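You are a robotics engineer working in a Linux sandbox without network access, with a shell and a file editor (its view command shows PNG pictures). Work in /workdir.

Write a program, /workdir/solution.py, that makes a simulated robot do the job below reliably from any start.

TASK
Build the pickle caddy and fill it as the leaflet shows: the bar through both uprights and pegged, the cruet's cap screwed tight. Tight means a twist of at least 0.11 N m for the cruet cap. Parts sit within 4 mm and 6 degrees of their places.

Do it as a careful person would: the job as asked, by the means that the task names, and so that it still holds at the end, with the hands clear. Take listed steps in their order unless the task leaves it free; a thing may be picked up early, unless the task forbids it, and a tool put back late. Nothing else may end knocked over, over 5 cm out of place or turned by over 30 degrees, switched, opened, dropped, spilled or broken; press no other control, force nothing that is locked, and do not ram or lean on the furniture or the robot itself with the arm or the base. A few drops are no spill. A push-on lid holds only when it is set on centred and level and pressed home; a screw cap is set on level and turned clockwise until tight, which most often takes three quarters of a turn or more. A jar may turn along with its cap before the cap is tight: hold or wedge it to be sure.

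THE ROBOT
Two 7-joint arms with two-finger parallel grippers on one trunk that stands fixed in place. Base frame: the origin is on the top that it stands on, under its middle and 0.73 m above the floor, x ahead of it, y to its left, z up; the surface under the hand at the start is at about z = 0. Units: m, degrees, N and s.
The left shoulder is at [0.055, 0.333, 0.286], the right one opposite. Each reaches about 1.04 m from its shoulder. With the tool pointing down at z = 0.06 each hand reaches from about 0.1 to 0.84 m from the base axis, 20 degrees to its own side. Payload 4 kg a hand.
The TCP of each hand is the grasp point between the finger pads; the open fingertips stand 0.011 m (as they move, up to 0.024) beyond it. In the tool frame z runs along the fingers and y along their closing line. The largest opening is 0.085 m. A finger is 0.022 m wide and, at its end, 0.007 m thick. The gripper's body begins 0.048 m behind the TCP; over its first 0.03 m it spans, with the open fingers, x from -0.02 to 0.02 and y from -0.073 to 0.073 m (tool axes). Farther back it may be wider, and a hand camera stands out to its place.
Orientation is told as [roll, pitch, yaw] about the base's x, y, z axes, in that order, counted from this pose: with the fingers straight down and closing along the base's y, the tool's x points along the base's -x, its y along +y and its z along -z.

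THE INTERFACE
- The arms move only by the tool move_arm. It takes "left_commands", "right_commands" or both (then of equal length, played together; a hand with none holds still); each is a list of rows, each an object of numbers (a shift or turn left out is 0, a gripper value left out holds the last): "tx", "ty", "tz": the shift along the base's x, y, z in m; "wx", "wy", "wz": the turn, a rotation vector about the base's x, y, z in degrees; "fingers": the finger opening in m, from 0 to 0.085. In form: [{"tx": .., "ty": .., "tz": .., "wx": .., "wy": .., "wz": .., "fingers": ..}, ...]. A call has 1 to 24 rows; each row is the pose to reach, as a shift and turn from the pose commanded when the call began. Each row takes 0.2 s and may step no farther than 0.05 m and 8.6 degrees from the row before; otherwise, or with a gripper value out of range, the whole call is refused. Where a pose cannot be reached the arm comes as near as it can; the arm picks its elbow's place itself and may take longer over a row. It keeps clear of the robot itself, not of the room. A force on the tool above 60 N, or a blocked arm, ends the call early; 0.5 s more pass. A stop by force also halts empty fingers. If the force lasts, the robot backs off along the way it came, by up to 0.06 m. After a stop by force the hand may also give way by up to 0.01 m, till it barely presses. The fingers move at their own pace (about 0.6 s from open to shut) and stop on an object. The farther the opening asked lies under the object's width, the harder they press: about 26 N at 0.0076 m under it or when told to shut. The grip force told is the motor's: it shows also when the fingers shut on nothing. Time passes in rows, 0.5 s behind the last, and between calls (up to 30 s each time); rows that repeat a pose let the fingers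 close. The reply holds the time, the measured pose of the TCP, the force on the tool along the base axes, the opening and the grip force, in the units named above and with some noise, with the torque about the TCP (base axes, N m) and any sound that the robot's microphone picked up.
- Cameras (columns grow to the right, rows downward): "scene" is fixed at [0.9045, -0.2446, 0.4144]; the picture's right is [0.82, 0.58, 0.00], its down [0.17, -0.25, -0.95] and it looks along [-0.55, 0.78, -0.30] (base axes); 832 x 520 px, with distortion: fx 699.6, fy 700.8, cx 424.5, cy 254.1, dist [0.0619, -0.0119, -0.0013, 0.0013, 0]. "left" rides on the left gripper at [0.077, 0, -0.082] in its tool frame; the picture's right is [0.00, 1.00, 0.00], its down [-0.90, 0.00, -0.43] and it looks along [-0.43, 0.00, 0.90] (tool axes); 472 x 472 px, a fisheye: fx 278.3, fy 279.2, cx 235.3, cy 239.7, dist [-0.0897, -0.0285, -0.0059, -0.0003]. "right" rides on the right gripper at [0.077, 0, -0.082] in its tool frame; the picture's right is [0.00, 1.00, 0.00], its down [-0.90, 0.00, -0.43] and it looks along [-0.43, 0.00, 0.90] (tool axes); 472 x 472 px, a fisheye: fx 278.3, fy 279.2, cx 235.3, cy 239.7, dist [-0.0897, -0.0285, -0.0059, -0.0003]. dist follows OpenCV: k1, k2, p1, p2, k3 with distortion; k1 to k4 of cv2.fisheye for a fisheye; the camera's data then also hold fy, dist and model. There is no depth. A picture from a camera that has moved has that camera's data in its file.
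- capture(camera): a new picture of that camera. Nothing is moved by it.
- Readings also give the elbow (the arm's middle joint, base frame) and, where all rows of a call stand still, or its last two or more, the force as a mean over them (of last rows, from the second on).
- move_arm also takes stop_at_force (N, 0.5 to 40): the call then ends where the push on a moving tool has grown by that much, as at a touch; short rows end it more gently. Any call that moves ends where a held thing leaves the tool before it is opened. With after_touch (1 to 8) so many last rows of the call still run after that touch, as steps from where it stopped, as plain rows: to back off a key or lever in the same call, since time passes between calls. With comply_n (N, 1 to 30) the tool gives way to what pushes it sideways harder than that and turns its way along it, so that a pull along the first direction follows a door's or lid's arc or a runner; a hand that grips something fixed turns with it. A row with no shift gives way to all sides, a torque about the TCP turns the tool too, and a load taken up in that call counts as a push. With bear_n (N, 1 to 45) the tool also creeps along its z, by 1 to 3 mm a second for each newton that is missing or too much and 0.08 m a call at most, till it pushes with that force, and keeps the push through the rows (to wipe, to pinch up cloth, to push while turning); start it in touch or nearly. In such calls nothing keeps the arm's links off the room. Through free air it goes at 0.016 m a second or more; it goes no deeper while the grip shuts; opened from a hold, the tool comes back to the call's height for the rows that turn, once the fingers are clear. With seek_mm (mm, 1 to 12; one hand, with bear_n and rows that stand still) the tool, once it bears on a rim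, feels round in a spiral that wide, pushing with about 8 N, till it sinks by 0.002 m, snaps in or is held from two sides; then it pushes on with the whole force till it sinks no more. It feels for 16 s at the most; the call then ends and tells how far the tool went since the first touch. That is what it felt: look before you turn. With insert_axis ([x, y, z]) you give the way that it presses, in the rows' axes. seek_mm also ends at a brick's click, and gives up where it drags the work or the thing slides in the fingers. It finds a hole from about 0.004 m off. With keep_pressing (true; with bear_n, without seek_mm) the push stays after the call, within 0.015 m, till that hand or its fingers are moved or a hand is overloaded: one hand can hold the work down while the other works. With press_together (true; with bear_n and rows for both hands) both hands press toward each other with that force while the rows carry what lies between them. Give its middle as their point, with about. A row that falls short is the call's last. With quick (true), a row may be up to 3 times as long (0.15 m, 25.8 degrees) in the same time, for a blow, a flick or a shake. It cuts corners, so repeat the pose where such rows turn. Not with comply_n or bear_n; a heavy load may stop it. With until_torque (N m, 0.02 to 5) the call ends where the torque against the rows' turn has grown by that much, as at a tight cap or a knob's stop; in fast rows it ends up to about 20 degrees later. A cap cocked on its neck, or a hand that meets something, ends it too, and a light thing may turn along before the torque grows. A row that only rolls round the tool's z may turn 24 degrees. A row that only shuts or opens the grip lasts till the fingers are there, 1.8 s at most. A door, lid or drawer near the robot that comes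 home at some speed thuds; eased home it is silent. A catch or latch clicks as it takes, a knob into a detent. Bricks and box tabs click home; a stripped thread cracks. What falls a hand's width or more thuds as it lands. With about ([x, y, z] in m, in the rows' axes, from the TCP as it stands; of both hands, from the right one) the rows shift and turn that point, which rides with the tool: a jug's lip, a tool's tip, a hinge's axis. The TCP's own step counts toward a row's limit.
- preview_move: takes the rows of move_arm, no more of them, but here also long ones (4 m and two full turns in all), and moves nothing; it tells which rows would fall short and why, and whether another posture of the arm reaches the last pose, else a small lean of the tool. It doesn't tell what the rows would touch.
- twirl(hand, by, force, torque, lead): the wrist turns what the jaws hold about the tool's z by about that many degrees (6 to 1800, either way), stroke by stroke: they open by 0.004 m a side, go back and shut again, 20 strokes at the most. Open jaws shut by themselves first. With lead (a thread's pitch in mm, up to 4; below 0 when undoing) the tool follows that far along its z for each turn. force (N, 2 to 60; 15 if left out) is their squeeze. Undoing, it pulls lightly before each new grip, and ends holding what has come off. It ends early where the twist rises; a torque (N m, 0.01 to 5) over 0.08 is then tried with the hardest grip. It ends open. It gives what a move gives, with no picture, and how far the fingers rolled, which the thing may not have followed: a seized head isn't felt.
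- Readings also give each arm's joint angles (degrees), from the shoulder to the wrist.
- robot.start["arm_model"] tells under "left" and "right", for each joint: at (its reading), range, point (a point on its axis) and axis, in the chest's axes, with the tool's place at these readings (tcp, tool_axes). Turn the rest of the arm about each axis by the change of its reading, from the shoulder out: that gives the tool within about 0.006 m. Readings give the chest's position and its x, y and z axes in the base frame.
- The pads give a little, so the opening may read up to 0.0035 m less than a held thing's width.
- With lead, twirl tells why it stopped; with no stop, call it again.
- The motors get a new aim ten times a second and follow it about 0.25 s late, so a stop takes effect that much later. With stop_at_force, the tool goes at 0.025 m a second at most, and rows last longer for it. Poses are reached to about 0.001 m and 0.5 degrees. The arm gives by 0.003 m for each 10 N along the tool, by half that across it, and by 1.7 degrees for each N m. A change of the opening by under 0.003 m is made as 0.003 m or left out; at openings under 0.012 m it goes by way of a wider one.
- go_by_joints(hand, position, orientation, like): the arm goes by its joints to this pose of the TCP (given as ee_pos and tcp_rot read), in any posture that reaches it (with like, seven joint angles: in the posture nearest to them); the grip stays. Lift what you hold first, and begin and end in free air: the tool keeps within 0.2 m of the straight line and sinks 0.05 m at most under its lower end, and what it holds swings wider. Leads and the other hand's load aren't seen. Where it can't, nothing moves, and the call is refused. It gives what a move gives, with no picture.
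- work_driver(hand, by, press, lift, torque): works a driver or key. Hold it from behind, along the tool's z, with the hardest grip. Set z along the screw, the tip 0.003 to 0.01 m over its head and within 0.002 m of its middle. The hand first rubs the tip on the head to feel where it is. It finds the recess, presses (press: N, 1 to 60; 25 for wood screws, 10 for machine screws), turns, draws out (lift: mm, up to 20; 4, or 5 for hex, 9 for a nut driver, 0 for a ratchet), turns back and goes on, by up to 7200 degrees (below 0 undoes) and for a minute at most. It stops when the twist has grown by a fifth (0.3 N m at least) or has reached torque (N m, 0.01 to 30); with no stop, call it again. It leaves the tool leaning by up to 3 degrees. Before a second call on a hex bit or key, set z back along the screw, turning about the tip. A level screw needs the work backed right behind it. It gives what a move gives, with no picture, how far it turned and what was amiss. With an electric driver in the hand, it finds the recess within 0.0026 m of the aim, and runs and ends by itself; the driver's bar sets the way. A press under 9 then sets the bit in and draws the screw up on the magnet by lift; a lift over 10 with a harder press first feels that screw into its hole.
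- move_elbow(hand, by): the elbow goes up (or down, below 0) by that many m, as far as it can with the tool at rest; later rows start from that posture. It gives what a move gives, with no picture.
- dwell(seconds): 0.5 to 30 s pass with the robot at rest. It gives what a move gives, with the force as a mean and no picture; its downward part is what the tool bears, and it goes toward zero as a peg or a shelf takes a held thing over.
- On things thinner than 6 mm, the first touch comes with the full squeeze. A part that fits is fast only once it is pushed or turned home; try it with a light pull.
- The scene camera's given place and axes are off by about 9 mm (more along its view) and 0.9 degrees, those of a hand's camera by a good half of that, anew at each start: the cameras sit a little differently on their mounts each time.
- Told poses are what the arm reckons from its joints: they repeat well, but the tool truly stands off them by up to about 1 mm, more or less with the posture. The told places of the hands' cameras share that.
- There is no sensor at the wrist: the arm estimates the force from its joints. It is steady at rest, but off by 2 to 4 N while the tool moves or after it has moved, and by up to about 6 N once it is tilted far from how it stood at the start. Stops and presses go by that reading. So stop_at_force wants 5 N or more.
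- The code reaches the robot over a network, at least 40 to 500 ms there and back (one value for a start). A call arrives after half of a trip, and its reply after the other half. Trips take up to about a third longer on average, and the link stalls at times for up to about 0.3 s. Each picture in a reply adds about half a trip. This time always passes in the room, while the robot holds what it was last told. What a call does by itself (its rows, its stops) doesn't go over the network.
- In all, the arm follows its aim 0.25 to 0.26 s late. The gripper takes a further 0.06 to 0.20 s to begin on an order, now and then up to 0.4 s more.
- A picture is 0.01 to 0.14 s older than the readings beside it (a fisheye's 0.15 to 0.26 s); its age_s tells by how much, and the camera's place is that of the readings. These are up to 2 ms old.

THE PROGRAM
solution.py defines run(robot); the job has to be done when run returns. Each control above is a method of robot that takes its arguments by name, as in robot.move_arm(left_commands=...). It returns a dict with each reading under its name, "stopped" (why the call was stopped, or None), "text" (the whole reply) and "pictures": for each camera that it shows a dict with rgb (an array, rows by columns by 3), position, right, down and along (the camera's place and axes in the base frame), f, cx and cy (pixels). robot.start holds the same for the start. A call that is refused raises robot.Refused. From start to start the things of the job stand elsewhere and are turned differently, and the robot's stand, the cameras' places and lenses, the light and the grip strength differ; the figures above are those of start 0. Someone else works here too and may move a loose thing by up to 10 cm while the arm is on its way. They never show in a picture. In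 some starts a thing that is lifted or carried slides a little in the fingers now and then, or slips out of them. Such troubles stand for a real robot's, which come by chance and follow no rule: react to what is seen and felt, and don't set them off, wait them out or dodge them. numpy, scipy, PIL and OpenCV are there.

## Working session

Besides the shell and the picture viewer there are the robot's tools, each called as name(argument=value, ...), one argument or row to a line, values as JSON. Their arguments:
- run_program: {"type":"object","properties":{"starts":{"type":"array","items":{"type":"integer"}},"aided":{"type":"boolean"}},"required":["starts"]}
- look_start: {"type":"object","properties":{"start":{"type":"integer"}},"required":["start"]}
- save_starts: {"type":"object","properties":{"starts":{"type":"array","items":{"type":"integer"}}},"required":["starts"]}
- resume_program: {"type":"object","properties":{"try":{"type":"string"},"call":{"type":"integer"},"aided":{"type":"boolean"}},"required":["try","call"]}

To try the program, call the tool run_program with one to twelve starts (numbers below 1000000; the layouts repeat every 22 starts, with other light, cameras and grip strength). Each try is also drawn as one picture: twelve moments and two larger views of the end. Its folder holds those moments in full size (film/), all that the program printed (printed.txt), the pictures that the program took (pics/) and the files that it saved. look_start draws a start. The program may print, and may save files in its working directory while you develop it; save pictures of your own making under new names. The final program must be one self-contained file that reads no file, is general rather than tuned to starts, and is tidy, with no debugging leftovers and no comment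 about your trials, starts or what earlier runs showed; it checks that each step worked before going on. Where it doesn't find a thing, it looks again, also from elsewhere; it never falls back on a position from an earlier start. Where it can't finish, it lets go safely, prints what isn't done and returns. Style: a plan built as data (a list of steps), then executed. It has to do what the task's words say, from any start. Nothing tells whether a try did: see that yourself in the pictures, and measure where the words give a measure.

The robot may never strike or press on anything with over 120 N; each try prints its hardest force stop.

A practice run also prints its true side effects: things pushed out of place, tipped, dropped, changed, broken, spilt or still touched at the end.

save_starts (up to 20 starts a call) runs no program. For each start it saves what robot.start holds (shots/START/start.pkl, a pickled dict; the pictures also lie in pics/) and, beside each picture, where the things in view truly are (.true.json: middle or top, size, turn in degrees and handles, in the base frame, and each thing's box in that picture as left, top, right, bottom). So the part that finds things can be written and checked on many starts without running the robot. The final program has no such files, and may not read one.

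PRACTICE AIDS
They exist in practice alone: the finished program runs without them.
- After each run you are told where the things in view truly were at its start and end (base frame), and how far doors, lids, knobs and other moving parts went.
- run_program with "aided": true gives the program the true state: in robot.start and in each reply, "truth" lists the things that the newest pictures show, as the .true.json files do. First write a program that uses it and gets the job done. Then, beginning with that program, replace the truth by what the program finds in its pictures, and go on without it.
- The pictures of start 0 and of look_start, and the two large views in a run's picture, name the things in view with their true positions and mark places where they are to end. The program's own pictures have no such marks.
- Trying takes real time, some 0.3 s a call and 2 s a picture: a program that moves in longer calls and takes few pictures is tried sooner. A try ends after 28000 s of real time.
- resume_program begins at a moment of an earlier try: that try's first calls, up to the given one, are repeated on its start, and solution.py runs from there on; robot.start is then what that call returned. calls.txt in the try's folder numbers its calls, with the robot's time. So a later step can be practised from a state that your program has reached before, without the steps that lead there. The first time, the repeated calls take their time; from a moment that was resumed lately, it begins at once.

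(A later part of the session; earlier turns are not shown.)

```bash
cd /workdir && cat src/40_find.py src/35_fit.py
```

```text
# ---------------------------------------------------------------- finding things

MAP_CELL = 3 * MM


def ground(points, others):
    """The height of what lies under the points: the table, the board or the base."""
    height = np.zeros(points.shape[:-1])
    for slab in (other for other in others if other.solid in (BOARD, BASE)):
        over = np.all(np.abs(local(slab.pose, points)[..., :2]) < slab.solid.high[:2], axis=-1)
        height[over] = np.maximum(height[over], slab.pose[2, 3] + slab.solid.high[2])
    return height


def settled(solid, rotations, spot, others):
    """For each rotation, the pose in which the solid touches the ground with its middle over the spot."""
    middle = solid.skin.mean(axis=0)
    points = np.einsum("kij,nj->kni", rotations, solid.skin - middle) + (spot[0], spot[1], 0)
    heights = (ground(points, others) - points[..., 2]).max(axis=1)
    return [frame((spot[0], spot[1], z) - rotation @ middle, rotation) for z, rotation in zip(heights, rotations)]


def plain_rests(solid):
    """The poses in which a solid stands or lies on the board."""
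    if solid in (BOARD, LEAFLET):
        return [frame(rotation=turn((solid is LEAFLET) * LEAFLET_SLOPE * Y))]
    rotations = [np.eye(3)]
    if solid in (CRUET, SHAKER, UPRIGHT, PEG):
        rotations.append(turn(90 * DEG * Y))
    return [shifted(pose, BOARD_TOP * Z) for pose in settled(solid, np.array(rotations), (0, 0), [])]


def round_rests(solid, spot, others):
    """The poses in which a round solid over that spot tips no further."""
    poses = []
    for yaw in spread(0, np.pi, 18 * DEG):
        rotations = Rotation.from_rotvec(np.radians(np.arange(0, 360, 6))[:, None] * level(yaw)).as_matrix()
        ring = settled(solid, rotations, spot, others)
        heights = np.array([carry(pose, solid.skin.mean(axis=0))[2] for pose in ring])
        lowest = np.min([np.roll(heights, k) for k in (-2, -1, 1, 2)], axis=0)
        poses += [pose for pose, stays in zip(ring, heights < lowest + 0.3 * MM) if stays]
    return poses


def telling_pixels(view, others):
    """The pixels that show neither the hand, nor a known part, nor the floor beyond the table."""
    mask = view.past_hand.copy()
    for other in others:
        if other.solid is TABLE:
            mask *= 1 - view.paint("brown red") * (view.table_x > other.pose[0, 3] - 2 * MM)
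        elif other.name in PARTS and other.solid is not BASE and (other.centre - view.eye) @ view.pose[:3, 2] > 50 * MM:
            cv2.fillConvexPoly(mask, view.hull(carry(other.pose, other.solid.skin)), 0)
    return mask


def paint_map(views, masks, paint, points):
    """How well each point suits the paint, as a mean over the views."""
    total, weight = 0.0, 2.0
    for view, mask in zip(views, masks):
        pixels = view.pixels(points)
        seen = view.shows(pixels) * sample(mask, pixels) / np.maximum(norm(points - view.eye), 0.3) ** 2
        total, weight = total + seen * sample(view.paint(paint), pixels), weight + seen
    return (total / weight).astype(np.float32)


def map_cells(area):
    xs, ys = np.meshgrid(*(np.arange(low, high, MAP_CELL) for low, high in area.T), indexing="ij")
    return np.stack([xs, ys, 0 * xs], axis=-1)


def table_edge(views, board):
    """The x at which the grey of the table ends in front of the board."""
    cells = map_cells(board.centre[:2] + np.array([[0.16, -0.36], [0.4, 0.36]]))
    grey = np.median(paint_map(views, [view.past_hand for view in views], "grey", cells), axis=1)
    return cells[np.argmax(np.cumsum(grey - 0.5)), 0, 0]


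def footprint_kernel(points):
    """Weights that reward paint just within the points' hull and punish it just outside."""
    half = int(norm(points).max() / MAP_CELL) + 7
    inside = np.zeros((2 * half + 1, 2 * half + 1), np.uint8)
    hull = cv2.convexHull(np.rint(16 * (points[:, ::-1] / MAP_CELL + half)).astype(np.int32))
    cv2.fillConvexPoly(inside, hull, 1, shift=4)
    brush = cv2.getStructuringElement(cv2.MORPH_ELLIPSE, (11, 11))
    outer, inner = cv2.dilate(inside, brush) - inside, inside - cv2.erode(inside, brush)
    return (inner / inner.sum() - 0.85 * outer / outer.sum()).astype(np.float32)


def guesses(thing, views, area, others, count):
    """Rough poses at which the paint seen from above suits the thing's footprint, best first."""
    cells, masks = map_cells(area), [telling_pixels(view, others) for view in views]
    solid, found = thing.solid, []
    for rest in plain_rests(solid):
        skin = carry(rest, solid.skin)
        low, high = (0, 12 * MM) if solid is LEAFLET else np.percentile(skin[:, 2], (50, 85))
        image = np.minimum(*(paint_map(views, masks, thing.paint, cells + height * Z) for height in (low, high)))
        outline = skin[(skin[:, 2] > low - 15 * MM) & (skin[:, 2] < high + 15 * MM)]
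        step = min(30 * DEG, 8 * MM / norm(outline[:, :2]).max())
        yaws = np.arange(-np.pi / 2, np.pi / 2, step)
        if solid.round and tilt_of(rest) < DEG:
            yaws = yaws[:1]
        elif solid is LEAFLET:
            yaws = yaws[np.abs(yaws) < 15 * DEG]
        scores = np.array([cv2.filter2D(image, -1, footprint_kernel((outline @ turn(yaw * Z).T)[:, :2]),
                                        borderType=cv2.BORDER_REPLICATE) for yaw in yaws])
        peaks = scores.max(axis=0)
        for other in (other for other in others if other.solid not in (TABLE, BOARD)):
            near = norm((cells - other.centre)[..., :2]) < other.solid.radius + 30 * MM
            peaks[near] *= other.distance(cells[near] + low * Z) > 0.7 * solid.high[:2].min()
        for _ in range(count):
            cell = np.unravel_index(peaks.argmax(), peaks.shape)
            found.append((peaks[cell], frame(cells[cell], turn(yaws[scores[:, cell[0], cell[1]].argmax()] * Z)) @ rest))
            peaks[norm(cells - cells[cell]) < min(solid.radius * 1.3, 60 * MM)] = 0
    found.sort(key=lambda guess: -guess[0])
    return [pose for score, pose in found[:count] if score > max(0.06, 0.4 * found[0][0])]


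def best_views(views, point, count=4):
    """The nearest views that show the point."""
    def shows(view):
        pixel = view.pixels(point[None])
        return view.shows(pixel)[0] and sample(view.past_hand, pixel)[0] > 0.5

    return sorted(filter(shows, views), key=lambda view: norm(view.eye - point))[:count]


class Cover:
    """Tells for a pose how well a thing's silhouettes cover its paint and nothing else."""

    def __init__(self, thing, views, others):
        self.thing, self.views, self.images = thing, views, []
        for view in views:
            paint, distance = view.paint(thing.paint), norm(thing.centre - view.eye)
            image = (paint - 0.45) * view.past_hand
            for other in others:
                if other.name in PARTS and (other.centre - view.eye) @ view.pose[:3, 2] > 30 * MM:
                    within = cv2.fillConvexPoly(np.zeros_like(paint), view.hull(carry(other.pose, other.solid.skin)), 1) > 0
                    if within.any() and paint[within].mean() > 0.5:
                        image[within] = 0
            self.images.append(image * distance ** 2)

    def __call__(self, pose):
        total, points = 0.0, carry(pose, self.thing.solid.skin[::3])
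        for view, image in zip(self.views, self.images):
            hull = view.hull(points)
            left, top = np.maximum(hull.min(axis=0)[0], 0)
            right, bottom = hull.max(axis=0)[0] + 1
            patch = image[top:max(bottom, top), left:max(right, left)]
            if patch.size:
                total += np.sum(patch * cv2.fillConvexPoly(np.zeros_like(patch), hull - (left, top), 1))
        return total

    def slid(self, pose):
        """The pose, shifted over the ground to where it covers best."""
        for step in np.array([8, 6, 4, 2.5, 1.5]) * MM:
            pose = max([pose] + [shifted(pose, step * level(way)) for way in spread(0, 2 * np.pi, 61 * DEG)], key=self)
        return pose

    def freed(self, pose):
        """The pose, shifted and turned in any way to where it covers best."""
        solid, score = self.thing.solid, self(pose)
        for step in np.array([12, 12, 8, 8, 8, 5, 5, 5, 3, 3, 3, 2, 2]) * MM:
            for way in np.vstack([np.eye(6), -np.eye(6)]) * step:
                trial = shifted(turned(pose, turn(way[3:] / solid.radius), carry(pose, solid.middle)), way[:3])
                score, pose = best([(score, pose), (self(trial), trial)])
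        return pose


def ways_to_lie(thing, views, others, thorough):
    """The poses near the thing's rough one that are worth a close fit."""
    solid, middle = thing.solid, thing.solid.skin.mean(axis=0)
    spot = carry(thing.pose, middle)
    if solid in (BOARD, LEAFLET):
        return [shifted(thing.pose, aside * MM * Y) for aside in ((0,) if solid is BOARD else range(-100, 101, 20))]
    cover = Cover(thing, views, others)
    if not solid.round:
        yaws = (0, 180) if solid is BASE or tilt_of(thing.pose) > DEG else (0, 60, 120) if solid is PEG else (0,)
        rotations = np.array([turn(yaw * DEG * Z) @ thing.pose[:3, :3] for yaw in yaws])
        if solid is BAR:
            rotations = np.array([turn(heading(thing.pose[:3, 0]) * Z) @ turn(roll * DEG * X) for roll in (0, 90)])
        poses = settled(solid, rotations, spot, [other for other in others if other.solid is BOARD])
        if solid in RACKS and tilt_of(thing.pose) > 45 * DEG:
            poses += [cover.slid(pose) for pose in settled(solid, rotations, spot, others)]
        return poses
    spot = carry(cover.slid(frame((spot[0], spot[1], ground(spot[None], others)[0]))), middle)
    chosen = [frame((spot[0], spot[1], ground(spot[None], others)[0]))]
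    rests = sorted(round_rests(solid, spot, others), key=cover, reverse=True)
    count, fineness = (20, 0.4 * DEG) if thorough else (2, DEG)
    for low, high, apart in ((5, 45, 12), (45, 110, 50), (110, 181, 40))[:2 if solid in (CROCK, CRUET) else 3]:
        kind = []
        for pose in (pose for pose in rests if low < tilt_of(pose) / DEG < high):
            if len(kind) < count and all(angle_between(pose[:3, 2], other[:3, 2]) > apart * fineness for other in kind):
                kind.append(pose)
        chosen += kind + [pose @ frame(2 * middle, turn(np.pi * X)) for pose in kind if solid is SHAKER and low == 45]
    return chosen[:1] + [cover.slid(pose) for pose in chosen[1:]]


def at_rest(thing):
    """How far a thing that rests in about this pose may differ from it."""
    if thing.solid in (BASE, BOARD, LEAFLET, BAR):
        return Belief(thing.pose, (20, 20, 0.01), (0.01, 0.01, 10))
    if not thing.solid.round:
        plumb = turned(thing.pose, swing(thing.pose[:3, 2], Z), thing.centre)
        return Belief(plumb if tilt_of(thing.pose) < 3 * DEG else thing.pose, (8, 8, 0.2), (0.4, 0.4, 15))
    if tilt_of(thing.pose) < DEG or (abs(tilt_of(thing.pose) - 90 * DEG) < DEG and thing.solid in (CRUET, SHAKER)):
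        return Belief(thing.pose, (8, 8, 0.05), (0.02, 0.02, 15))
    return Belief(thing.pose, (8, 8, 1.5), (5, 5, 15))


def match(thing, views, others, thorough=False):
    """Fits the thing from a rough pose, whichever way it lies; tells how well that went, and the pose."""
    reaches = (9, 6, 4, 2.5, 2)
    if thing.solid not in (BASE, BOARD, LEAFLET):
        views, reaches = best_views(views, thing.centre), (6, 4, 2.5, 2)
    trials = [thing.at(pose) for pose in ways_to_lie(thing, views, others, thorough)]
    results = [(fit(trial, views, at_rest(trial), others, reaches) - 0.25 * wrong_marks(trial, views, others), trial.pose)
               for trial in trials]
    return max(results, key=lambda result: result[0] - 0.04 * (tilt_of(result[1]) > DEG) - 0.03 * tilt_of(result[1]))


def search(thing, views, others, area, count=3, thorough=False):
    """Fits of the thing in the area, as pairs of how well it fits and its pose, best first."""
    results = [match(thing.at(pose), views, others, thorough) for pose in guesses(thing, views, area, others, count)]
    return sorted(results, key=lambda result: -result[0])


def tumbled(thing, views, others):
    """Fits a thing that may lean on anything and be turned in any way; tells how well that went, and the pose."""
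    solid, cover, starts, results = thing.solid, Cover(thing, views, others), [], []
    centre = carry(cover.freed(thing.pose), solid.middle)
    poses = [frame(centre - rotation @ solid.middle, rotation) for rotation in Rotation.random(600, 0).as_matrix()]
    for pose in [thing.pose] + sorted(poses, key=cover, reverse=True):
        if len(starts) < 24 and all(gap_between(aligned(thing.at(pose), other), pose)[1] > 25 * DEG for other in starts):
            starts.append(pose)
    for pose in starts:
        trial = thing.at(cover.freed(pose))
        score = fit(trial, views, Belief(trial.pose, (8, 8, 8), (15, 15, 15)), others, (8, 6, 4, 2.5, 2))
        unfounded = abs(gaps(carry(trial.pose, solid.skin), others).min())
        score -= 0.25 * wrong_marks(trial, views, others) + 0.3 * ramp(unfounded, 2 * MM, 10 * MM)
        edges = sum(len(Outline(view, trial, others)) for view in views)
        results.append(((score - 0.25) * np.sqrt(edges) - 0.3 * tilt_of(trial.pose), (score, trial.pose)))
    return best(results)[1]


def missing(thing, view, others):
    """Whether the view shows none of the thing's paint where the thing should be in plain sight."""
    points = carry(thing.pose, thing.solid.skin[::max(1, len(thing.solid.skin) // 60)])
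    points = points[view.shows(view.pixels(points)) & (norm(points - view.eye) < 0.45)]
    pixels = view.pixels(points[~view.hidden(points, view.hand + others, 3 * MM)])
    return len(pixels) > 35 and sample(view.paint(thing.paint), pixels).mean() < 0.1


# ---------------------------------------------------------------- fitting shapes to pictures

MOST_SWELL = 0.8


class Outline:
    """The edges of a thing that one view should show."""

    def __init__(self, view, thing, others=()):
        self.view, self.thing = view, thing
        eye = local(thing.pose, view.eye)
        pixel = norm(eye - thing.solid.middle) / view.focal[0]
        points, tangents = thing.solid.edges(eye, max(MM, 2 * pixel, thing.solid.radius / 70))
        for things, margin in (([], 0), ([thing], 0), (view.hand, 1.2 * MM), (others, 0.5 * MM + pixel)):
            placed = carry(thing.pose, points)
            keep = ~view.hidden(placed, things, margin) if things else view.shows(view.pixels(placed))
            points, tangents = points[keep], tangents[keep]
        sight = unit(points - eye)
        across = np.cross(tangents, sight)
        keep = norm(across) > 0.25
        self.points, sight, across = points[keep], sight[keep], unit(across[keep])
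        ahead, behind = (thing.solid.cuts(self.points + side * 1.5 * pixel * across, sight, -1, 1) for side in (1, -1))
        self.rim = ahead != behind
        self.outward = np.where((ahead & ~behind)[:, None], -across, across)
        self.swell = 0.0

    def __len__(self):
        return len(self.points)

    def search(self, reach):
        """Looks for each point's edge within so many pixels; keeps its place and how clear it is."""
        view, pose = self.view, self.thing.pose
        pixels = view.pixels(carry(pose, self.points))
        self.normals = unit(view.pixels(carry(pose, self.points + MM * self.outward)) - pixels)
        pixels = pixels + self.swell * self.rim[:, None] * self.normals
        steps = np.arange(-reach - 3, reach + 3.1, 0.5)
        lines = pixels[:, None] + steps[:, None] * self.normals[:, None]
        beside = self.normals[:, None, ::-1] * (0.8, -0.8)
        shades = (sample(view.shades, lines + beside) + sample(view.shades, lines - beside)) / 2
        slope = norm(shades[:, 2:] - shades[:, :-2])
        strength = slope[:, 5:-5]
        peaks = (strength >= slope[:, 4:-6]) & (strength > slope[:, 6:-4])
        paint = sample(view.paint(self.thing.paint), lines)
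        within, beyond = (paint[:, :-12] + paint[:, 2:-10]) / 2, (paint[:, 12:] + paint[:, 10:-2]) / 2
        suits = np.where(self.rim[:, None], within * (1 - 0.55 * beyond), 0.7 * np.maximum(within, beyond))
        clear = peaks * strength ** 2 / (strength ** 2 + 0.025 ** 2) * (0.2 + 0.8 * suits)
        favour = (0.6 + 0.4 * strength / (strength + 0.1)) * np.exp(-0.7 * (steps[6:-6] / reach) ** 2)
        rows, chosen = np.arange(len(self)), np.argmax(clear * favour, axis=1)
        a, b, c = (slope[rows, chosen + 5 + k] for k in (-1, 0, 1))
        self.offsets = steps[chosen + 6] + 0.25 * np.clip((c - a) / np.maximum(2 * b - a - c, 1e-9), -2, 2)
        self.found = pixels + self.offsets[:, None] * self.normals
        self.clear = clear[rows, chosen]

    def equations(self, spread_px):
        """Weighted misses, and how they change with the thing's pose, its rim's swell and the camera's mount."""
        view, camera = self.view, self.view.pose
        placed = carry(self.thing.pose, self.points)
        seen = local(camera, placed)
        pixels = view.lens_pixels(seen)
        slopes = np.stack([np.sum((view.lens_pixels(seen + 1e-5 * axis) - pixels) * self.normals, axis=1) / 1e-5
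                           for axis in (X, Y, Z)], axis=1)
        misses = np.sum((self.found - pixels) * self.normals, axis=1) - self.swell * self.rim
        weights = np.sqrt(self.clear / (1 + (misses / spread_px) ** 2) ** 2)
        outer = slopes @ camera[:3, :3].T
        changes = np.c_[outer, np.cross(placed - self.thing.centre, outer), self.rim, -slopes, -np.cross(seen, slopes)]
        return weights * misses, weights[:, None] * changes


@dataclass
class Belief:
    """How far a thing may lie from a pose: shifts (mm) of its middle or of a pivot, and turns (degrees)."""
    pose: np.ndarray
    shifts: tuple = (20, 20, 20)
    turns: tuple = (30, 30, 30)
    axes: np.ndarray = field(default_factory=lambda: np.eye(3))
    pivot: np.ndarray = None

    def equations(self, thing):
        pivot = carry(self.pose, thing.solid.middle) if self.pivot is None else self.pivot
        moved = carry(thing.pose, local(self.pose, pivot))
        misses = np.r_[pivot - moved, turn_vector(self.pose[:3, :3] @ thing.pose[:3, :3].T)]
        changes = np.eye(6)
        changes[:3, 3:] = np.cross(np.eye(3), moved - thing.centre).T
        leeway = np.r_[np.multiply(self.shifts, MM), np.multiply(self.turns, DEG)]
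        weights = np.kron(np.eye(2), self.axes.T) / leeway[:, None]
        return weights @ misses, weights @ changes


def fit(thing, views, belief=None, others=(), reaches=(6, 4, 2.5, 2), mount=None):
    """Moves the thing (and the mount, if given) till its edges lie on those in the views.

    Glare makes a bright thing look a little larger than it is, so its rim may swell or shrink.
    """
    belief, swell = belief or Belief(thing.pose), 0.0
    for number, reach in enumerate(reaches):
        if number == 0 or reaches[number - 1] > 2.6:
            outlines = [o for o in (Outline(view, thing, others) for view in views) if len(o) > 3]
        for outline in outlines:
            outline.swell = swell
            outline.search(reach)
        for _ in range(2):
            misses, changes = belief.equations(thing)
            equations = [(misses, np.c_[changes, np.zeros((6, 7))]), ([-swell * reach], reach * np.eye(13)[6:7])]
            equations += [outline.equations(0.45 * reach) for outline in outlines]
            if mount is not None:
                leeway = np.repeat([5 * MM, DEG], 3)
                equations.append((-np.r_[mount.offset[:3, 3], turn_vector(mount.offset[:3, :3])] / leeway,
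                                  np.eye(13)[7:] / leeway[:, None]))
            misses, changes = (np.concatenate(part) for part in zip(*equations))
            step = np.linalg.lstsq(changes[:, :7 if mount is None else 13], misses, rcond=None)[0]
            thing.pose = shifted(turned(thing.pose, turn(step[3:6]), thing.centre), step[:3])
            swell = float(np.clip(swell + step[6], -MOST_SWELL, MOST_SWELL))
            for outline in outlines:
                outline.swell = swell
            if mount is not None:
                mount.offset = mount.offset @ frame(step[7:10], turn(step[10:]))
    return agreement(outlines)


def best(results):
    """Of pairs of a score and a pose, the one that scores highest."""
    return max(results, key=lambda result: result[0])


def agreement(outlines):
    """The share of the outlines' points that lie on a fitting edge; inner edges count less."""
    met, total = 0.0, 8.0
    for outline in outlines:
        outline.search(2)
        weights = np.where(outline.rim, 1.0, 0.35)
        met += np.sum(weights * np.minimum(outline.clear / 0.55, 1) * np.exp(-(outline.offsets / 1.1) ** 2))
        total += weights.sum()
    return met / total


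def marks_facing(thing, eye):
    """The thing's marks that face the eye: where each is, its paint, and how squarely it faces."""
    marks = [(carry(thing.pose, np.multiply(point, MM)), thing.pose[:3, :3] @ facing, paint)
             for point, facing, paint in MARKS.get(thing.solid, ())]
    marks = [(point, paint, facing @ unit(eye - point)) for point, facing, paint in marks]
    return [mark for mark in marks if mark[2] > 0.3]


def wrong_marks(thing, views, others):
    """The share of the thing's marks in sight that do not show their paint."""
    wrong, total = 0.0, 0.1
    for view in views:
        for point, paint, squareness in marks_facing(thing, view.eye):
            pixel = view.pixels(point[None])
            if view.shows(pixel)[0] and not view.hidden(point[None], view.hand + others, MM)[0]:
                wrong += squareness ** 2 * (1 - sample(view.paint(paint), pixel)[0])
                total += squareness ** 2
    return wrong / total
```

```bash
cd /workdir && export OMP_NUM_THREADS=1 OPENBLAS_NUM_THREADS=1; cat dev/t11.py; cat dev/t10.py; cat dev/trace.py; cat lg.sh; cat dev/load.py
```

```text
from load import *
import re
class Fake: 
    pass
for run in sys.argv[1:]:
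    R=Run(run); log=open(glob.glob(f'/workdir/runs/{run}/log.txt')[0]).read()
    k=log.index('SET_RIGHT cap'); call=int(re.search(r'#(\d+)',log[k:]).group(1))
    i=min(c for c in R.caps if c>call); i0=max(c for c in R.caps if c<call)
    T=R.things(i0); m=re.findall(r'LOCATE.* cap \((.*?)\) T([\d.]+)',log[:k])[-1]
    cap=T['cap']; V=[R.view(c) for c in R.caps if c<call][-2:]
    w=Worker.__new__(Worker); w.things=T; w.failed_takes=[]; w.seats={}; w.load=None
    w.locate(cap,V)
    print(run,m,np.round(cap.centre*1e3),round(tilt_of(cap.pose)/DEG),'axis',np.round(cap.pose[:3,2],2))
    H={n:o.at(mirrored(o.pose)) for n,o in T.items()}; twin=H['cap']; others=[o for o in H.values() if o is not twin]
    t0=time.time()
    for n,goal in enumerate(w.better_rests(cap,HELPER_REACH)):
        hold=find_hold(twin,mirrored(goal),others,GRIPS[CAP])
        if hold:
            t=mirrored(hold.take); print('  helper',n,'cost %.1f'%hold.cost,hold.grip.point,hold.grip.depth,'tcp',np.round(t[:3,3]*1e3),'wrist',np.round(backed(t,.309)[:3,3]*1e3),'goal tilt',round(tilt_of(goal)/DEG),'%.1fs'%(time.time()-t0)); break
    else: print('  helper none','%.1fs'%(time.time()-t0))
    for n,goal in enumerate(w.better_rests(cap)):
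        hold=find_hold(cap,goal,w.others(cap),GRIPS[CAP])
        if hold:
            t=hold.take; print('  left',n,'cost %.1f'%hold.cost,hold.grip.point,hold.grip.depth,'tcp',np.round(t[:3,3]*1e3),'wrist',np.round(backed(t,.309)[:3,3]*1e3),'goal tilt',round(tilt_of(goal)/DEG)); break
    else: print('  left none')
from load import *
import re
# distance of right hand axis from the left shoulder in all helper moves
for run in sorted(glob.glob('/workdir/runs/02[346]_start*')):
    rows=[]
    for l in open(run+'/log.txt'):
        m=re.match(r'\s+#(\d+) move R.*?\((-?[\d.]+) (-?[\d.]+) (-?[\d.]+)\) \((-?[\d.]+) (-?[\d.]+) (-?[\d.]+)\)(.*)',l)
        if m:
            p=np.array([float(x) for x in m.groups()[1:4]])*MM; e=[float(x) for x in m.groups()[4:7]]
            tool=frame(p,Rotation.from_euler('xyz',e,degrees=True).as_matrix()@POINTING_DOWN)
            ax=np.array([backed(tool,d)[:3,3] for d in np.arange(0.1,0.33,0.01)])
            d=norm(ax-SHOULDER); 
            if d.min()<0.19: rows.append(f"   #{m.group(1)} tcp{np.round(p*1e3)} wrist{np.round(backed(tool,.309)[:3,3]*1e3)} d{d.min()*1e3:.0f} dw{norm(backed(tool,.309)[:3,3]-SHOULDER)*1e3:.0f} yaw{e[2]:.0f} {'BODY' if 'body' in l else 'ARM' if 'other arm' in l else 'SHORT' if 'reach' in l else ''}")
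    if rows: print(run); print('\n'.join(rows[:9]))


# ---- dev only: tracing
import pickle as _pk, time as _tm, traceback as _tb, os as _os
_TN={'caddy base':'base','white pickle crock':'white crock','blue pickle crock':'blue crock','soy cruet':'cruet','chilli shaker':'shaker','caddy upright':'upright','locking peg':'peg','carrying bar':'bar','white crock lid':'white lid','blue crock lid':'blue lid','cruet cap':'cap'}
def _r(v,k=1000,n=1): return '('+' '.join('%.*f'%(n,x*k) for x in v)+')'
class Rec:
    def __init__(s,robot):
        s.r=robot; s.start=robot.start; s.Refused=robot.Refused; s.f=open('log.txt','a'); s.p=open('calls.pkl','ab'); s.n=0; s.truth=[]; s.t=robot.start['t']; s.w=None; s.o=open('states.pkl','ab')
        _pk.dump(('start',{},robot.start),s.p)
    def say(s,*a): print(*a,file=s.f,flush=True)
    def __getattr__(s,name):
        def call(**kw):
            s.n+=1
            try: r=getattr(s.r,name)(**kw)
            except s.Refused as e:
                s.say('#%d'%s.n,name,'REFUSED',e); _pk.dump((name,kw,str(e)),s.p); raise
            _pk.dump((name,kw,r),s.p); s.p.flush()
            if name=='capture':
                s.truth=r.get('truth') or []
                _pk.dump((s.n,_state(s.w)),s.o); s.o.flush()
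            opt=' '.join('%s=%s'%(k[:6],np.round(v,3).tolist()) for k,v in kw.items() if not k.endswith('commands') and not isinstance(v,str) and k!='insert_axis')
            rows=kw.get('left_commands') or kw.get('right_commands') or []
            extra=[l for l in r['text'].split('\n') if l.strip() and not l.startswith(('left_','right_','t:','chest','left joints','right joints'))]
            if 'left_ee_pos' in r:
                s.t=r['t']; h='right' if 'right_commands' in kw else 'left'; extra=[l for l in extra if not l.startswith('stops so')]
                s.say('  #%d'%s.n,name[:4]+' R'*(h=='right'),len(rows),opt,'t%.0f'%r['t'],_r(r[h+'_ee_pos']),_r(r[h+'_tcp_rot'],1),'F'+_r(r[h+'_wrist_force'],1),'T'+_r(r[h+'_torque'],1,2),'op%.1f'%(r[h+'_opening']*1000),_r(r[h+'_joint angles'],1,0),extra or '')
            else: s.say('  #%d'%s.n,name[:4])
            return r
        return call
    def vs(s,t):
        if t.pose is None: return t.name+' none'
        out='%s %s T%.1f'%(t.name,_r(t.centre),tilt_of(t.pose)/DEG)
        c=[x for x in s.truth if _TN.get(x['name'])==t.name.rstrip(' 12')]
        if c:
            x=min(c,key=lambda x:norm(t.centre-x['centre']))
            out+=' err%s trueT%d'%(_r(t.centre-x['centre']),x['tilt'])
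            if not t.solid.round: out+=' yawerr%.1f'%(wrap(2*(heading(t.pose[:3,0])-x['yaw']*DEG))/2/DEG)
        return out
def _state(w):
    return dict(things={k:(t.name,t.pose) for k,t in w.things.items()},seats=w.seats,mount=w.mount.offset,taken_from=w.taken_from,load=w.load and w.load.name,grip=w.grip and tuple(w.grip.__dict__.values()),in_hand=w.in_hand)
def _restore(w,st):
    w.helper.arm.note(w.robot.start)
    for k,(n,p) in st['things'].items():
        so,pa=PARTS[n] if n in PARTS else ({'table':TABLE,'column':COLUMN,'board':BOARD,'leaflet':LEAFLET_STAND}.get(n) or RACKS[PARTS[k[8:]][0]],'black')
        w.things[k]=Thing(n,so,pa,np.array(p))
    w.seats={k:np.array(v) for k,v in st['seats'].items()}; w.mount.offset=np.array(st['mount'])
    w.taken_from=st.get('taken_from'); w.as_taken=st['in_hand'] and np.array(st['in_hand'])
    w.load=st['load'] and w.things[st['load']]; w.grip=st['grip'] and Grip(*st['grip']); w.in_hand=None if st['in_hand'] is None else np.array(st['in_hand'])
_SC=[]
_fit=fit
def fit(*a,**k):
    r=_fit(*a,**k); _SC.append(r); return r
def _wrap(name,after=None,before=None):
    meth=hasattr(Worker,name); f=getattr(Worker,name) if meth else globals()[name]
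    def g(w,*a,**k):
        R=w.robot; t0=_tm.process_time(); n0=len(_SC)
        if before: R.say(name.upper(),before(w,R,*a))
        r=f(w,*a,**k)
        if after: R.say(name.upper(),after(w,R,r,*a),'sc'+_r(_SC[n0:][-6:],100,0),'cpu%.0f'%(_tm.process_time()-t0))
        return r
    if meth: setattr(Worker,name,g)
    else: globals()[name]=g
_wrap('survey',lambda w,R,r:'\n    '.join(R.vs(t) for t in w.things.values() if t.name in PARTS or t.name in('table','leaflet','board')))
_wrap('locate',lambda w,R,r,t,v:'%.2f '%r+R.vs(t))
_wrap('take',lambda w,R,r,t,h,v:R.vs(t),lambda w,R,t,h,v:'%s cost%.1f grip%s tilt%.0f roll%.0f>%.0f'%(t.name,h.cost,np.round(h.grip.point).tolist(),180-tilt_of(h.take)/DEG,polar(h.take)[3]/DEG,polar(h.leave)[3]/DEG))
_wrap('see_base',lambda w,R,r,v:R.vs(w.base))
_wrap('see_load',lambda w,R,r,v:'%s slide%.1f '%(r,w.slide*1000)+R.vs(w.load)+' inhand'+_r(w.in_hand[:3,3])+_r(w.in_hand[:3,2],57.3))
_wrap('see_bar',lambda w,R,r,v:R.vs(w.things['bar'])+' seat'+_r(w.seats['bar'][:3,3]))
_wrap('find_resting_bar',lambda w,R,r:R.vs(w.things['bar'])+' seat'+_r(w.seats['bar'][:3,3]))
_wrap('insert',lambda w,R,r,s:'height %.1f'%((w.load.pose[2,3]-s.seat(w)[2,3])*1000))
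_wrap('is_seated',lambda w,R,r,s,v:str(r)+' '+R.vs(w.things[s.part]))
_wrap('find_base',None,lambda w,R:'')
_wrap('turn_cap',lambda w,R,r,s,a,*b:'twist %.3f angle %.0f '%(r,a/DEG)+str([(x['yaw'],x['centre'][2],x['tilt']) for x in R.truth if x['name'] in('cruet cap','soy cruet')]))
_wrap('enter_window',lambda w,R,r,d,f:'%s tip %.1f'%(r,tip_place(w,d)*1000))
_wrap('slide_bar',lambda w,R,r,d,f:'tip %.1f '%(tip_place(w,d)*1000)+R.vs(w.load))
_wrap('get_help',lambda w,R,r,t:str(r)+' '+R.vs(t))
_wrap('set_right',None,lambda w,R,t,v,*a:t.name)
_wrap('recover',None,lambda w,R:'')
_wrap('find_strays',None,lambda w,R:str(w.strays))
_carry_out=carry_out
def carry_out(w,step,*a):
    R=w.robot; R.say('==== STEP',step.part,'call',R.n,'t%.0f'%R.t); _pk.dump((('step',step.part,R.n),_state(w)),R.o); R.o.flush()
    ok=_carry_out(w,step,*a); R.say('==== DONE' if ok else '==== FAILED',step.part,'t%.0f'%R.t); return ok
_init=Worker.__init__
def _init2(w,robot): _init(w,robot); robot.w=w
Worker.__init__=_init2
_Tinit=Trouble.__init__
_ROBOT=[]
def _Tinit2(e,m): _Tinit(e,m); _ROBOT and _ROBOT[0].say('!!!! TROUBLE',m)
Trouble.__init__=_Tinit2
_run=run
def _main(robot): _run(robot)
def run(robot):
    robot=Rec(robot); _ROBOT.append(robot)
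    try: _main(robot)
    except Exception: robot.say(_tb.format_exc()); print(_tb.format_exc()[-600:])
    if robot.w: _pk.dump((('step','end',robot.n),_state(robot.w)),robot.o); robot.o.flush()
#!/bin/bash
# lg.sh RUN FROMPATTERN NLINES [full]
f=$(ls -d /workdir/runs/$1/log.txt 2>/dev/null || ls -d /workdir/runs/$1*/log.txt | head -1)
grep -m1 -A"$3" -e "$2" "$f" | { if [ -z "$4" ]; then grep -v "dwel\|capt"; else cat; fi; } | sed -E 's/ \(-?[0-9]+( -?[0-9]+){6}\)//; s/-0\.0+([ )])/0\1/g; s/([ (])0\.0+([ )])/\10\2/g' | cut -c1-${W:-190}
import glob,pickle,sys,json,time,os
sys.path.insert(0,'/workdir/dev')
from v import sheet,grid
exec(''.join(open(f).read() for f in sorted(glob.glob('/workdir/src/[0-9]*.py'))))
def tool_of(r,side='left'):
    return frame(r[side+'_ee_pos'],Rotation.from_euler('xyz',r[side+'_tcp_rot'],degrees=True).as_matrix()@np.diag([-1.,1,-1]))
TN={'caddy base':'base','white pickle crock':'white crock','blue pickle crock':'blue crock','soy cruet':'cruet','chilli shaker':'shaker','caddy upright':'upright','locking peg':'peg','carrying bar':'bar','white crock lid':'white lid','blue crock lid':'blue lid','cruet cap':'cap','pickle caddy leaflet':'leaflet','black board':'board'}
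def truths(lists):
    T={}
    for L in lists:
        for t in L or []:
            if t['name'] in TN: T[(TN[t['name']],round(t['centre'][1],1) if TN[t['name']] in('upright','peg') else 0)]=t
    out={}
    for (n,_),t in sorted(T.items()):
        if n in('upright','peg'): n=n+(' 2' if n+' 1' in out else ' 1')
        out[n]=t
    return out
def true_thing(n,t):
    s,p=PARTS[n]; R=turn(Z*t['yaw']*DEG)
    return Thing(n,s,p,frame(np.array(t['centre'])-R@s.middle,R))
def survey_data(s):
    d=pickle.load(open(glob.glob(f'/workdir/runs/007_start{s}/log.pkl')[0],'rb')); m=Mount()
    V=[View(l['pic'],tool_of(l['read']),l['read']['left_opening'],m) for l in d['log']]
    return V,m,truths([d['start']['truth']]+[l['truth'] for l in d['log']])
SURV=[1,2,3,4,6,7,9,10,11,12,13,17]
def draw(v,things,box=None,scale=4,others=True,focus=None):
    im=cv2.resize(v.rgb,None,fx=scale,fy=scale,interpolation=cv2.INTER_CUBIC)
    for t in things:
        o=Outline(v,t,[x for x in things if x is not t] if others else [])
        if len(o):
            for p,r in zip(v.pixels(carry(t.pose,o.points)),o.rim): cv2.circle(im,tuple(np.rint((p+0.5)*scale-0.5).astype(int)),1,(0,255,0) if r else (0,255,255),-1)
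    if box:
        c=v.pixels(things[0].centre if focus is None else focus)*scale; h=box*scale//2
        im=cv2.copyMakeBorder(im,2*h,2*h,2*h,2*h,0); c=np.clip(c,-h,472*scale+h).astype(int)+2*h
        im=im[c[1]-h:c[1]+h,c[0]-h:c[0]+h]
    return im
def calls(run):
    f=open(sorted(glob.glob(f'/workdir/runs/{run}*/calls.pkl'))[0],'rb'); out=[]
    while True:
        try: out.append(pickle.load(f))
        except Exception: return out
def run_views(run,m=None,cam='left'):
    m=m or Mount(); V={}; last=None
    for i,(n,kw,r) in enumerate(calls(run)):
        if isinstance(r,str): continue
        if 'left_ee_pos' in r: last=r
        if n=='capture' and kw['camera']==cam:
            V[i]=View(r['pictures'][cam],tool_of(last,cam),last[cam+'_opening'],m); V[i].truth=r.get('truth')
    return V,m
def states(run):
    f=open(sorted(glob.glob(f'/workdir/runs/{run}*/states.pkl'))[0],'rb'); out={}
    while True:
        try: k,v=pickle.load(f); out[k]=v
        except EOFError: return out
def things_of(st):
    out={}
    for k,(n,p) in st['things'].items():
        so,pa=PARTS[n] if n in PARTS else ({'table':TABLE,'column':COLUMN,'board':BOARD,'leaflet':LEAFLET_STAND}.get(n) or RACKS[PARTS[k[8:]][0]],'black')
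        out[k]=Thing(n,so,pa,np.array(p))
    return out
class Run:
    def __init__(s,run):
        s.C=calls(run); s.S=states(run); s.m=Mount(); s.caps=[i for i,c in enumerate(s.C) if c[0]=='capture']; s.m.offset=s.S[s.caps[-1]]['mount']
    def view(s,i):
        r=s.C[i][2]; last=s.C[i-1][2]; v=View(r['pictures']['left'],tool_of(last),last['left_opening'],s.m); v.truth=r.get('truth'); return v
    def things(s,i): return things_of(s.S[i])
    def after(s,i): return things_of(s.S[s.caps[min(s.caps.index(i)+1,len(s.caps)-1)]])
    def truth(s,i,t):
        c=[x for x in s.C[i][2].get('truth') or [] if TN.get(x['name'])==t.name.rstrip(' 12')]
        return min(c,key=lambda x:norm(t.centre-x['centre'])) if c else None
```

```bash
cd /workdir && grep -n "STEP cap\|STEP shaker" runs/027_start33/log.txt; awk '/==== STEP cap/,/==== STEP shaker/' runs/027_start33/log.txt | cut -c1-260 | head -60
```

```text
490:==== STEP cap call 358 t570
589:==== STEP shaker call 431 t717
==== STEP cap call 358 t570
FIND_STRAYS set()
  #359 move 15  t574 (202.3 371.4 150.2) (17.0 -5.2 128.8) F(2.1 0.0 -0.5) T(-0.07 -0.02 -0.01) op55.2 (1 8 22 137 -4 53 75) 
  #360 dwel 0 second=0.5 t575 (202.7 371.7 149.9) (17.1 -5.2 129.0) F(2.1 0.3 -0.6) T(-0.09 0.00 -0.01) op55.2 (0 8 22 137 -4 53 75) 
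  #361 capt
  #362 move 14  t578 (203.3 371.2 149.3) (-8.5 -16.1 -128.5) F(0.7 0.9 0.1) T(0.03 0.07 -0.15) op55.2 (15 10 39 137 -7 54 -21) 
  #363 dwel 0 second=0.5 t580 (203.2 371.5 149.2) (-8.5 -16.1 -128.7) F(0.9 0.8 0.2) T(0.05 0.10 -0.13) op55.2 (14 10 39 137 -7 54 -20) 
  #364 capt
LOCATE 0.75 cap (163.8 354.7 19.8) T40.7 err(-0.2 -0.3 -1.2) trueT36 sc(75 72 74 29 26 51) cpu1
SET_RIGHT cap
  #365 move 20  t592 (299.5 849.9 280.3) (0.1 0.2 -10.1) F(0.7 0.4 0.5) T(0.10 -0.02 0.08) op55.2 (-40 47 64 58 -41 94 -80) 
  #366 move R 24  t594 (420.8 -162.4 275.4) (-2.6 -3.7 -38.0) F(-0.2 -0.3 -0.8) T(-0.15 0.12 0.08) op49.9 (70 70 127 97 -59 117 -175) ['right hand out of reach, approached as far as the arm can: row 6 (row 6: joint 6, 7 at its end (1 is at the shoulder); short
  #367 move R 21  t595 (419.9 -163.0 275.1) (-2.6 -3.6 -37.9) F(-0.4 -0.6 -1.1) T(-0.09 0.10 -0.01) op50.5 (70 70 127 97 -59 117 -175) ['right hand out of reach, approached as far as the arm can: row 1 (row 1: joint 6, 7 at its end (1 is at the shoulder); shor
  #368 move R 21  t596 (419.2 -163.3 274.2) (-2.6 -3.6 -38.5) F(-0.2 -0.6 -0.9) T(-0.04 0.22 -0.02) op49.9 (70 70 127 97 -58 117 -175) ['right hand out of reach, approached as far as the arm can: row 1 (row 1: joint 6, 7 at its end (1 is at the shoulder); shor
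!!!! TROUBLE the hand did not get to its goal
  #369 move R 3  t597 (418.4 -164.1 283.5) (-2.6 -3.6 -38.5) F(0.5 -1.0 -1.8) T(0.00 0.27 -0.33) op50.5 (70 69 127 96 -58 118 -176) ['right hand out of reach, approached as far as the arm can: row 2 (row 2: joint 6, 7 at its end (1 is at the shoulder); short b
  #370 move R 1  t597 (418.4 -164.1 283.5) (-2.6 -3.6 -38.5) F(0.5 -1.2 -1.8) T(0.02 0.26 -0.33) op50.5 (70 69 127 96 -58 118 -176) 
  #371 move R 5  t599 (400.3 -220.1 330.1) (0.5 -0.2 0.4) F(1.0 -1.3 -0.6) T(0.12 0.40 -0.19) op50.5 (75 45 114 97 -42 102 -143) 
RECOVER 
  #372 move 3  t600 (299.5 849.7 310.6) (0.2 0.2 -10.1) F(0.1 -0.4 -1.3) T(-0.03 0.00 0.10) op55.2 (-41 46 63 54 -40 99 -82) 
FIND_STRAYS set()
  #373 move 16  t605 (203.0 370.5 149.8) (-16.6 -6.9 -89.0) F(1.0 0.3 0.5) T(-0.02 0.06 0.07) op55.2 (27 11 53 138 -9 54 -56) 
  #374 dwel 0 second=0.5 t606 (203.4 370.8 150.0) (-16.7 -6.9 -88.9) F(1.3 0.4 0.6) T(-0.01 0.08 0.06) op55.2 (27 11 53 138 -9 54 -56) 
  #375 capt
  #376 move 8  t608 (202.7 338.6 149.4) (-14.7 -10.9 -148.8) F(0.7 0.7 0.8) T(-0.02 -0.10 -0.09) op55.2 (39 8 36 139 2 52 -34) 
  #377 dwel 0 second=0.5 t609 (202.7 338.7 149.4) (-14.6 -10.9 -148.6) F(0.7 0.6 1.0) T(0.00 -0.10 -0.07) op55.2 (39 8 36 139 2 52 -34) 
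  #378 capt
LOCATE 0.77 cap (163.7 354.5 19.3) T42.2 err(-0.3 -0.5 -1.7) trueT36 sc(77 35 77 32 31 30) cpu0
SET_RIGHT cap
  #379 move 20  t623 (299.1 850.2 279.4) (0.1 0.0 -9.8) F(0.8 -0.6 -0.9) T(0.09 -0.15 0.03) op55.2 (-40 47 64 59 -42 94 -80) 
  #380 move R 24  t625 (420.1 -161.5 275.9) (-3.0 -3.4 -37.9) F(0.5 -1.9 -0.3) T(0.17 0.18 -0.12) op49.9 (70 70 127 96 -58 118 -175) ['right hand out of reach, approached as far as the arm can: row 6 (row 6: joint 6, 7 at its end (1 is at the shoulder); short 
  #381 move R 21  t626 (420.2 -161.9 274.9) (-2.9 -3.3 -37.8) F(0.1 -2.0 0.0) T(0.17 0.13 -0.10) op49.9 (70 70 127 97 -58 118 -175) ['right hand out of reach, approached as far as the arm can: row 1 (row 1: joint 6, 7 at its end (1 is at the shoulder); short b
  #382 move R 21  t627 (418.8 -162.0 273.7) (-2.9 -3.7 -38.2) F(0.4 -1.6 0.0) T(0.15 0.13 -0.03) op49.9 (71 70 127 97 -58 117 -175) ['right hand out of reach, approached as far as the arm can: row 1 (row 1: joint 6, 7 at its end (1 is at the shoulder); short b
!!!! TROUBLE the hand did not get to its goal
  #383 move R 3  t628 (418.1 -162.7 283.5) (-2.9 -3.7 -38.2) F(-0.2 -1.1 -1.4) T(-0.03 -0.01 -0.32) op50.5 (70 69 127 96 -58 118 -176) ['right hand out of reach, approached as far as the arm can: row 2 (row 2: joint 6, 7 at its end (1 is at the shoulder); shor
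  #384 move R 1  t628 (418.0 -162.7 283.3) (-2.9 -3.7 -38.2) F(-0.2 -1.0 -1.4) T(-0.02 0.00 -0.31) op50.5 (70 69 127 96 -58 118 -176) 
  #385 move R 5  t630 (400.4 -220.7 330.3) (0.4 -0.1 0.5) F(0.4 -1.9 -0.9) T(0.23 0.26 -0.17) op50.5 (75 45 114 97 -42 102 -143) 
RECOVER 
  #386 move 2  t631 (299.8 849.6 309.4) (0.2 0.1 -9.8) F(0.3 0.3 -1.1) T(-0.21 0.00 -0.02) op55.2 (-41 46 66 54 -42 99 -81) 
FIND_STRAYS set()
  #387 move 16  t635 (203.0 371.0 149.4) (-16.7 -7.0 -89.1) F(0.6 0.7 0.8) T(-0.21 0.04 0.11) op55.2 (30 12 57 138 -10 54 -54) 
  #388 dwel 0 second=0.5 t636 (202.9 371.0 149.2) (-16.7 -6.9 -88.9) F(0.5 0.1 0.7) T(-0.04 -0.04 0.11) op55.2 (30 12 57 138 -10 54 -54) 
  #389 capt
  #390 move 8  t639 (203.0 338.0 149.8) (-14.9 -10.7 -148.8) F(0.7 -0.2 1.5) T(0.13 -0.02 -0.01) op55.2 (42 8 40 139 2 52 -33) 
  #391 dwel 0 second=0.5 t640 (202.9 338.2 149.7) (-14.9 -10.8 -148.6) F(0.7 -0.1 1.5) T(0.11 -0.02 0.00) op55.2 (42 8 40 139 2 52 -33) 
  #392 capt
LOCATE 0.76 cap (163.6 354.3 19.3) T40.6 err(-0.4 -0.7 -1.7) trueT36 sc(76 75 76 35 20 30) cpu1
SET_RIGHT cap
TAKE cap cost28.1 grip[0, 0, 9] tilt37 roll-166>-112
  #393 move 23  t660 (199.0 385.4 74.0) (-18.0 32.7 11.8) F(-0.2 0.1 -0.7) T(-0.23 -0.32 0.19) op50.5 (10 55 67 130 -39 73 -106) 
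  #394 dwel 0 second=0.5 t661 (198.8 385.3 74.1) (-18.1 32.6 11.7) F(-0.2 0.1 -0.8) T(-0.24 -0.32 0.18) op50.5 (10 55 67 130 -39 73 -106) 
  #395 capt
  #396 move 1  t662 (193.3 381.1 67.4) (-18.5 31.9 14.1) F(0.8 1.8 1.0) T(-0.22 -0.28 0.16) op50.5 (8 56 66 132 -41 72 -105) 
  #397 move 8 stop_a=8 t664 (175.8 365.2 34.8) (-18.5 32.1 14.2) F(1.3 1.6 1.9) T(-0.06 -0.19 0.18) op50.5 (6 60 62 137 -48 66 -100) 
  #398 move 1  t666 (176.3 365.6 35.1) (-18.9 32.0 13.5) F(0.3 0.1 3.0) T(-0.15 -0.12 0.19) op31.6 (6 60 61 137 -48 66 -99) 
TAKE cap (163.8 354.5 19.5) T41.3 err(-0.2 -0.5 -1.5) trueT36 sc(71 75) cpu0
  #399 move 4  t667 (176.5 365.8 58.5) (-18.8 31.8 13.6) F(0.5 0.1 -1.2) T(-0.13 -0.20 -0.08) op31.6 (8 56 65 137 -43 68 -102) 
  #400 move 24  t674 (341.2 263.7 68.3) (-9.5 47.6 -128.1) F(0.8 -0.2 0.1) T(0.12 0.32 0.40) op31.6 (58 44 2 129 54 51 -163) 
  #401 dwel 0 second=0.5 t675 (341.2 263.7 68.2) (-9.5 47.6 -128.1) F(0.8 -0.4 0.4) T(0.08 0.34 0.35) op31.6 (58 44 2 129 54 51 -163) 
  #402 capt
```

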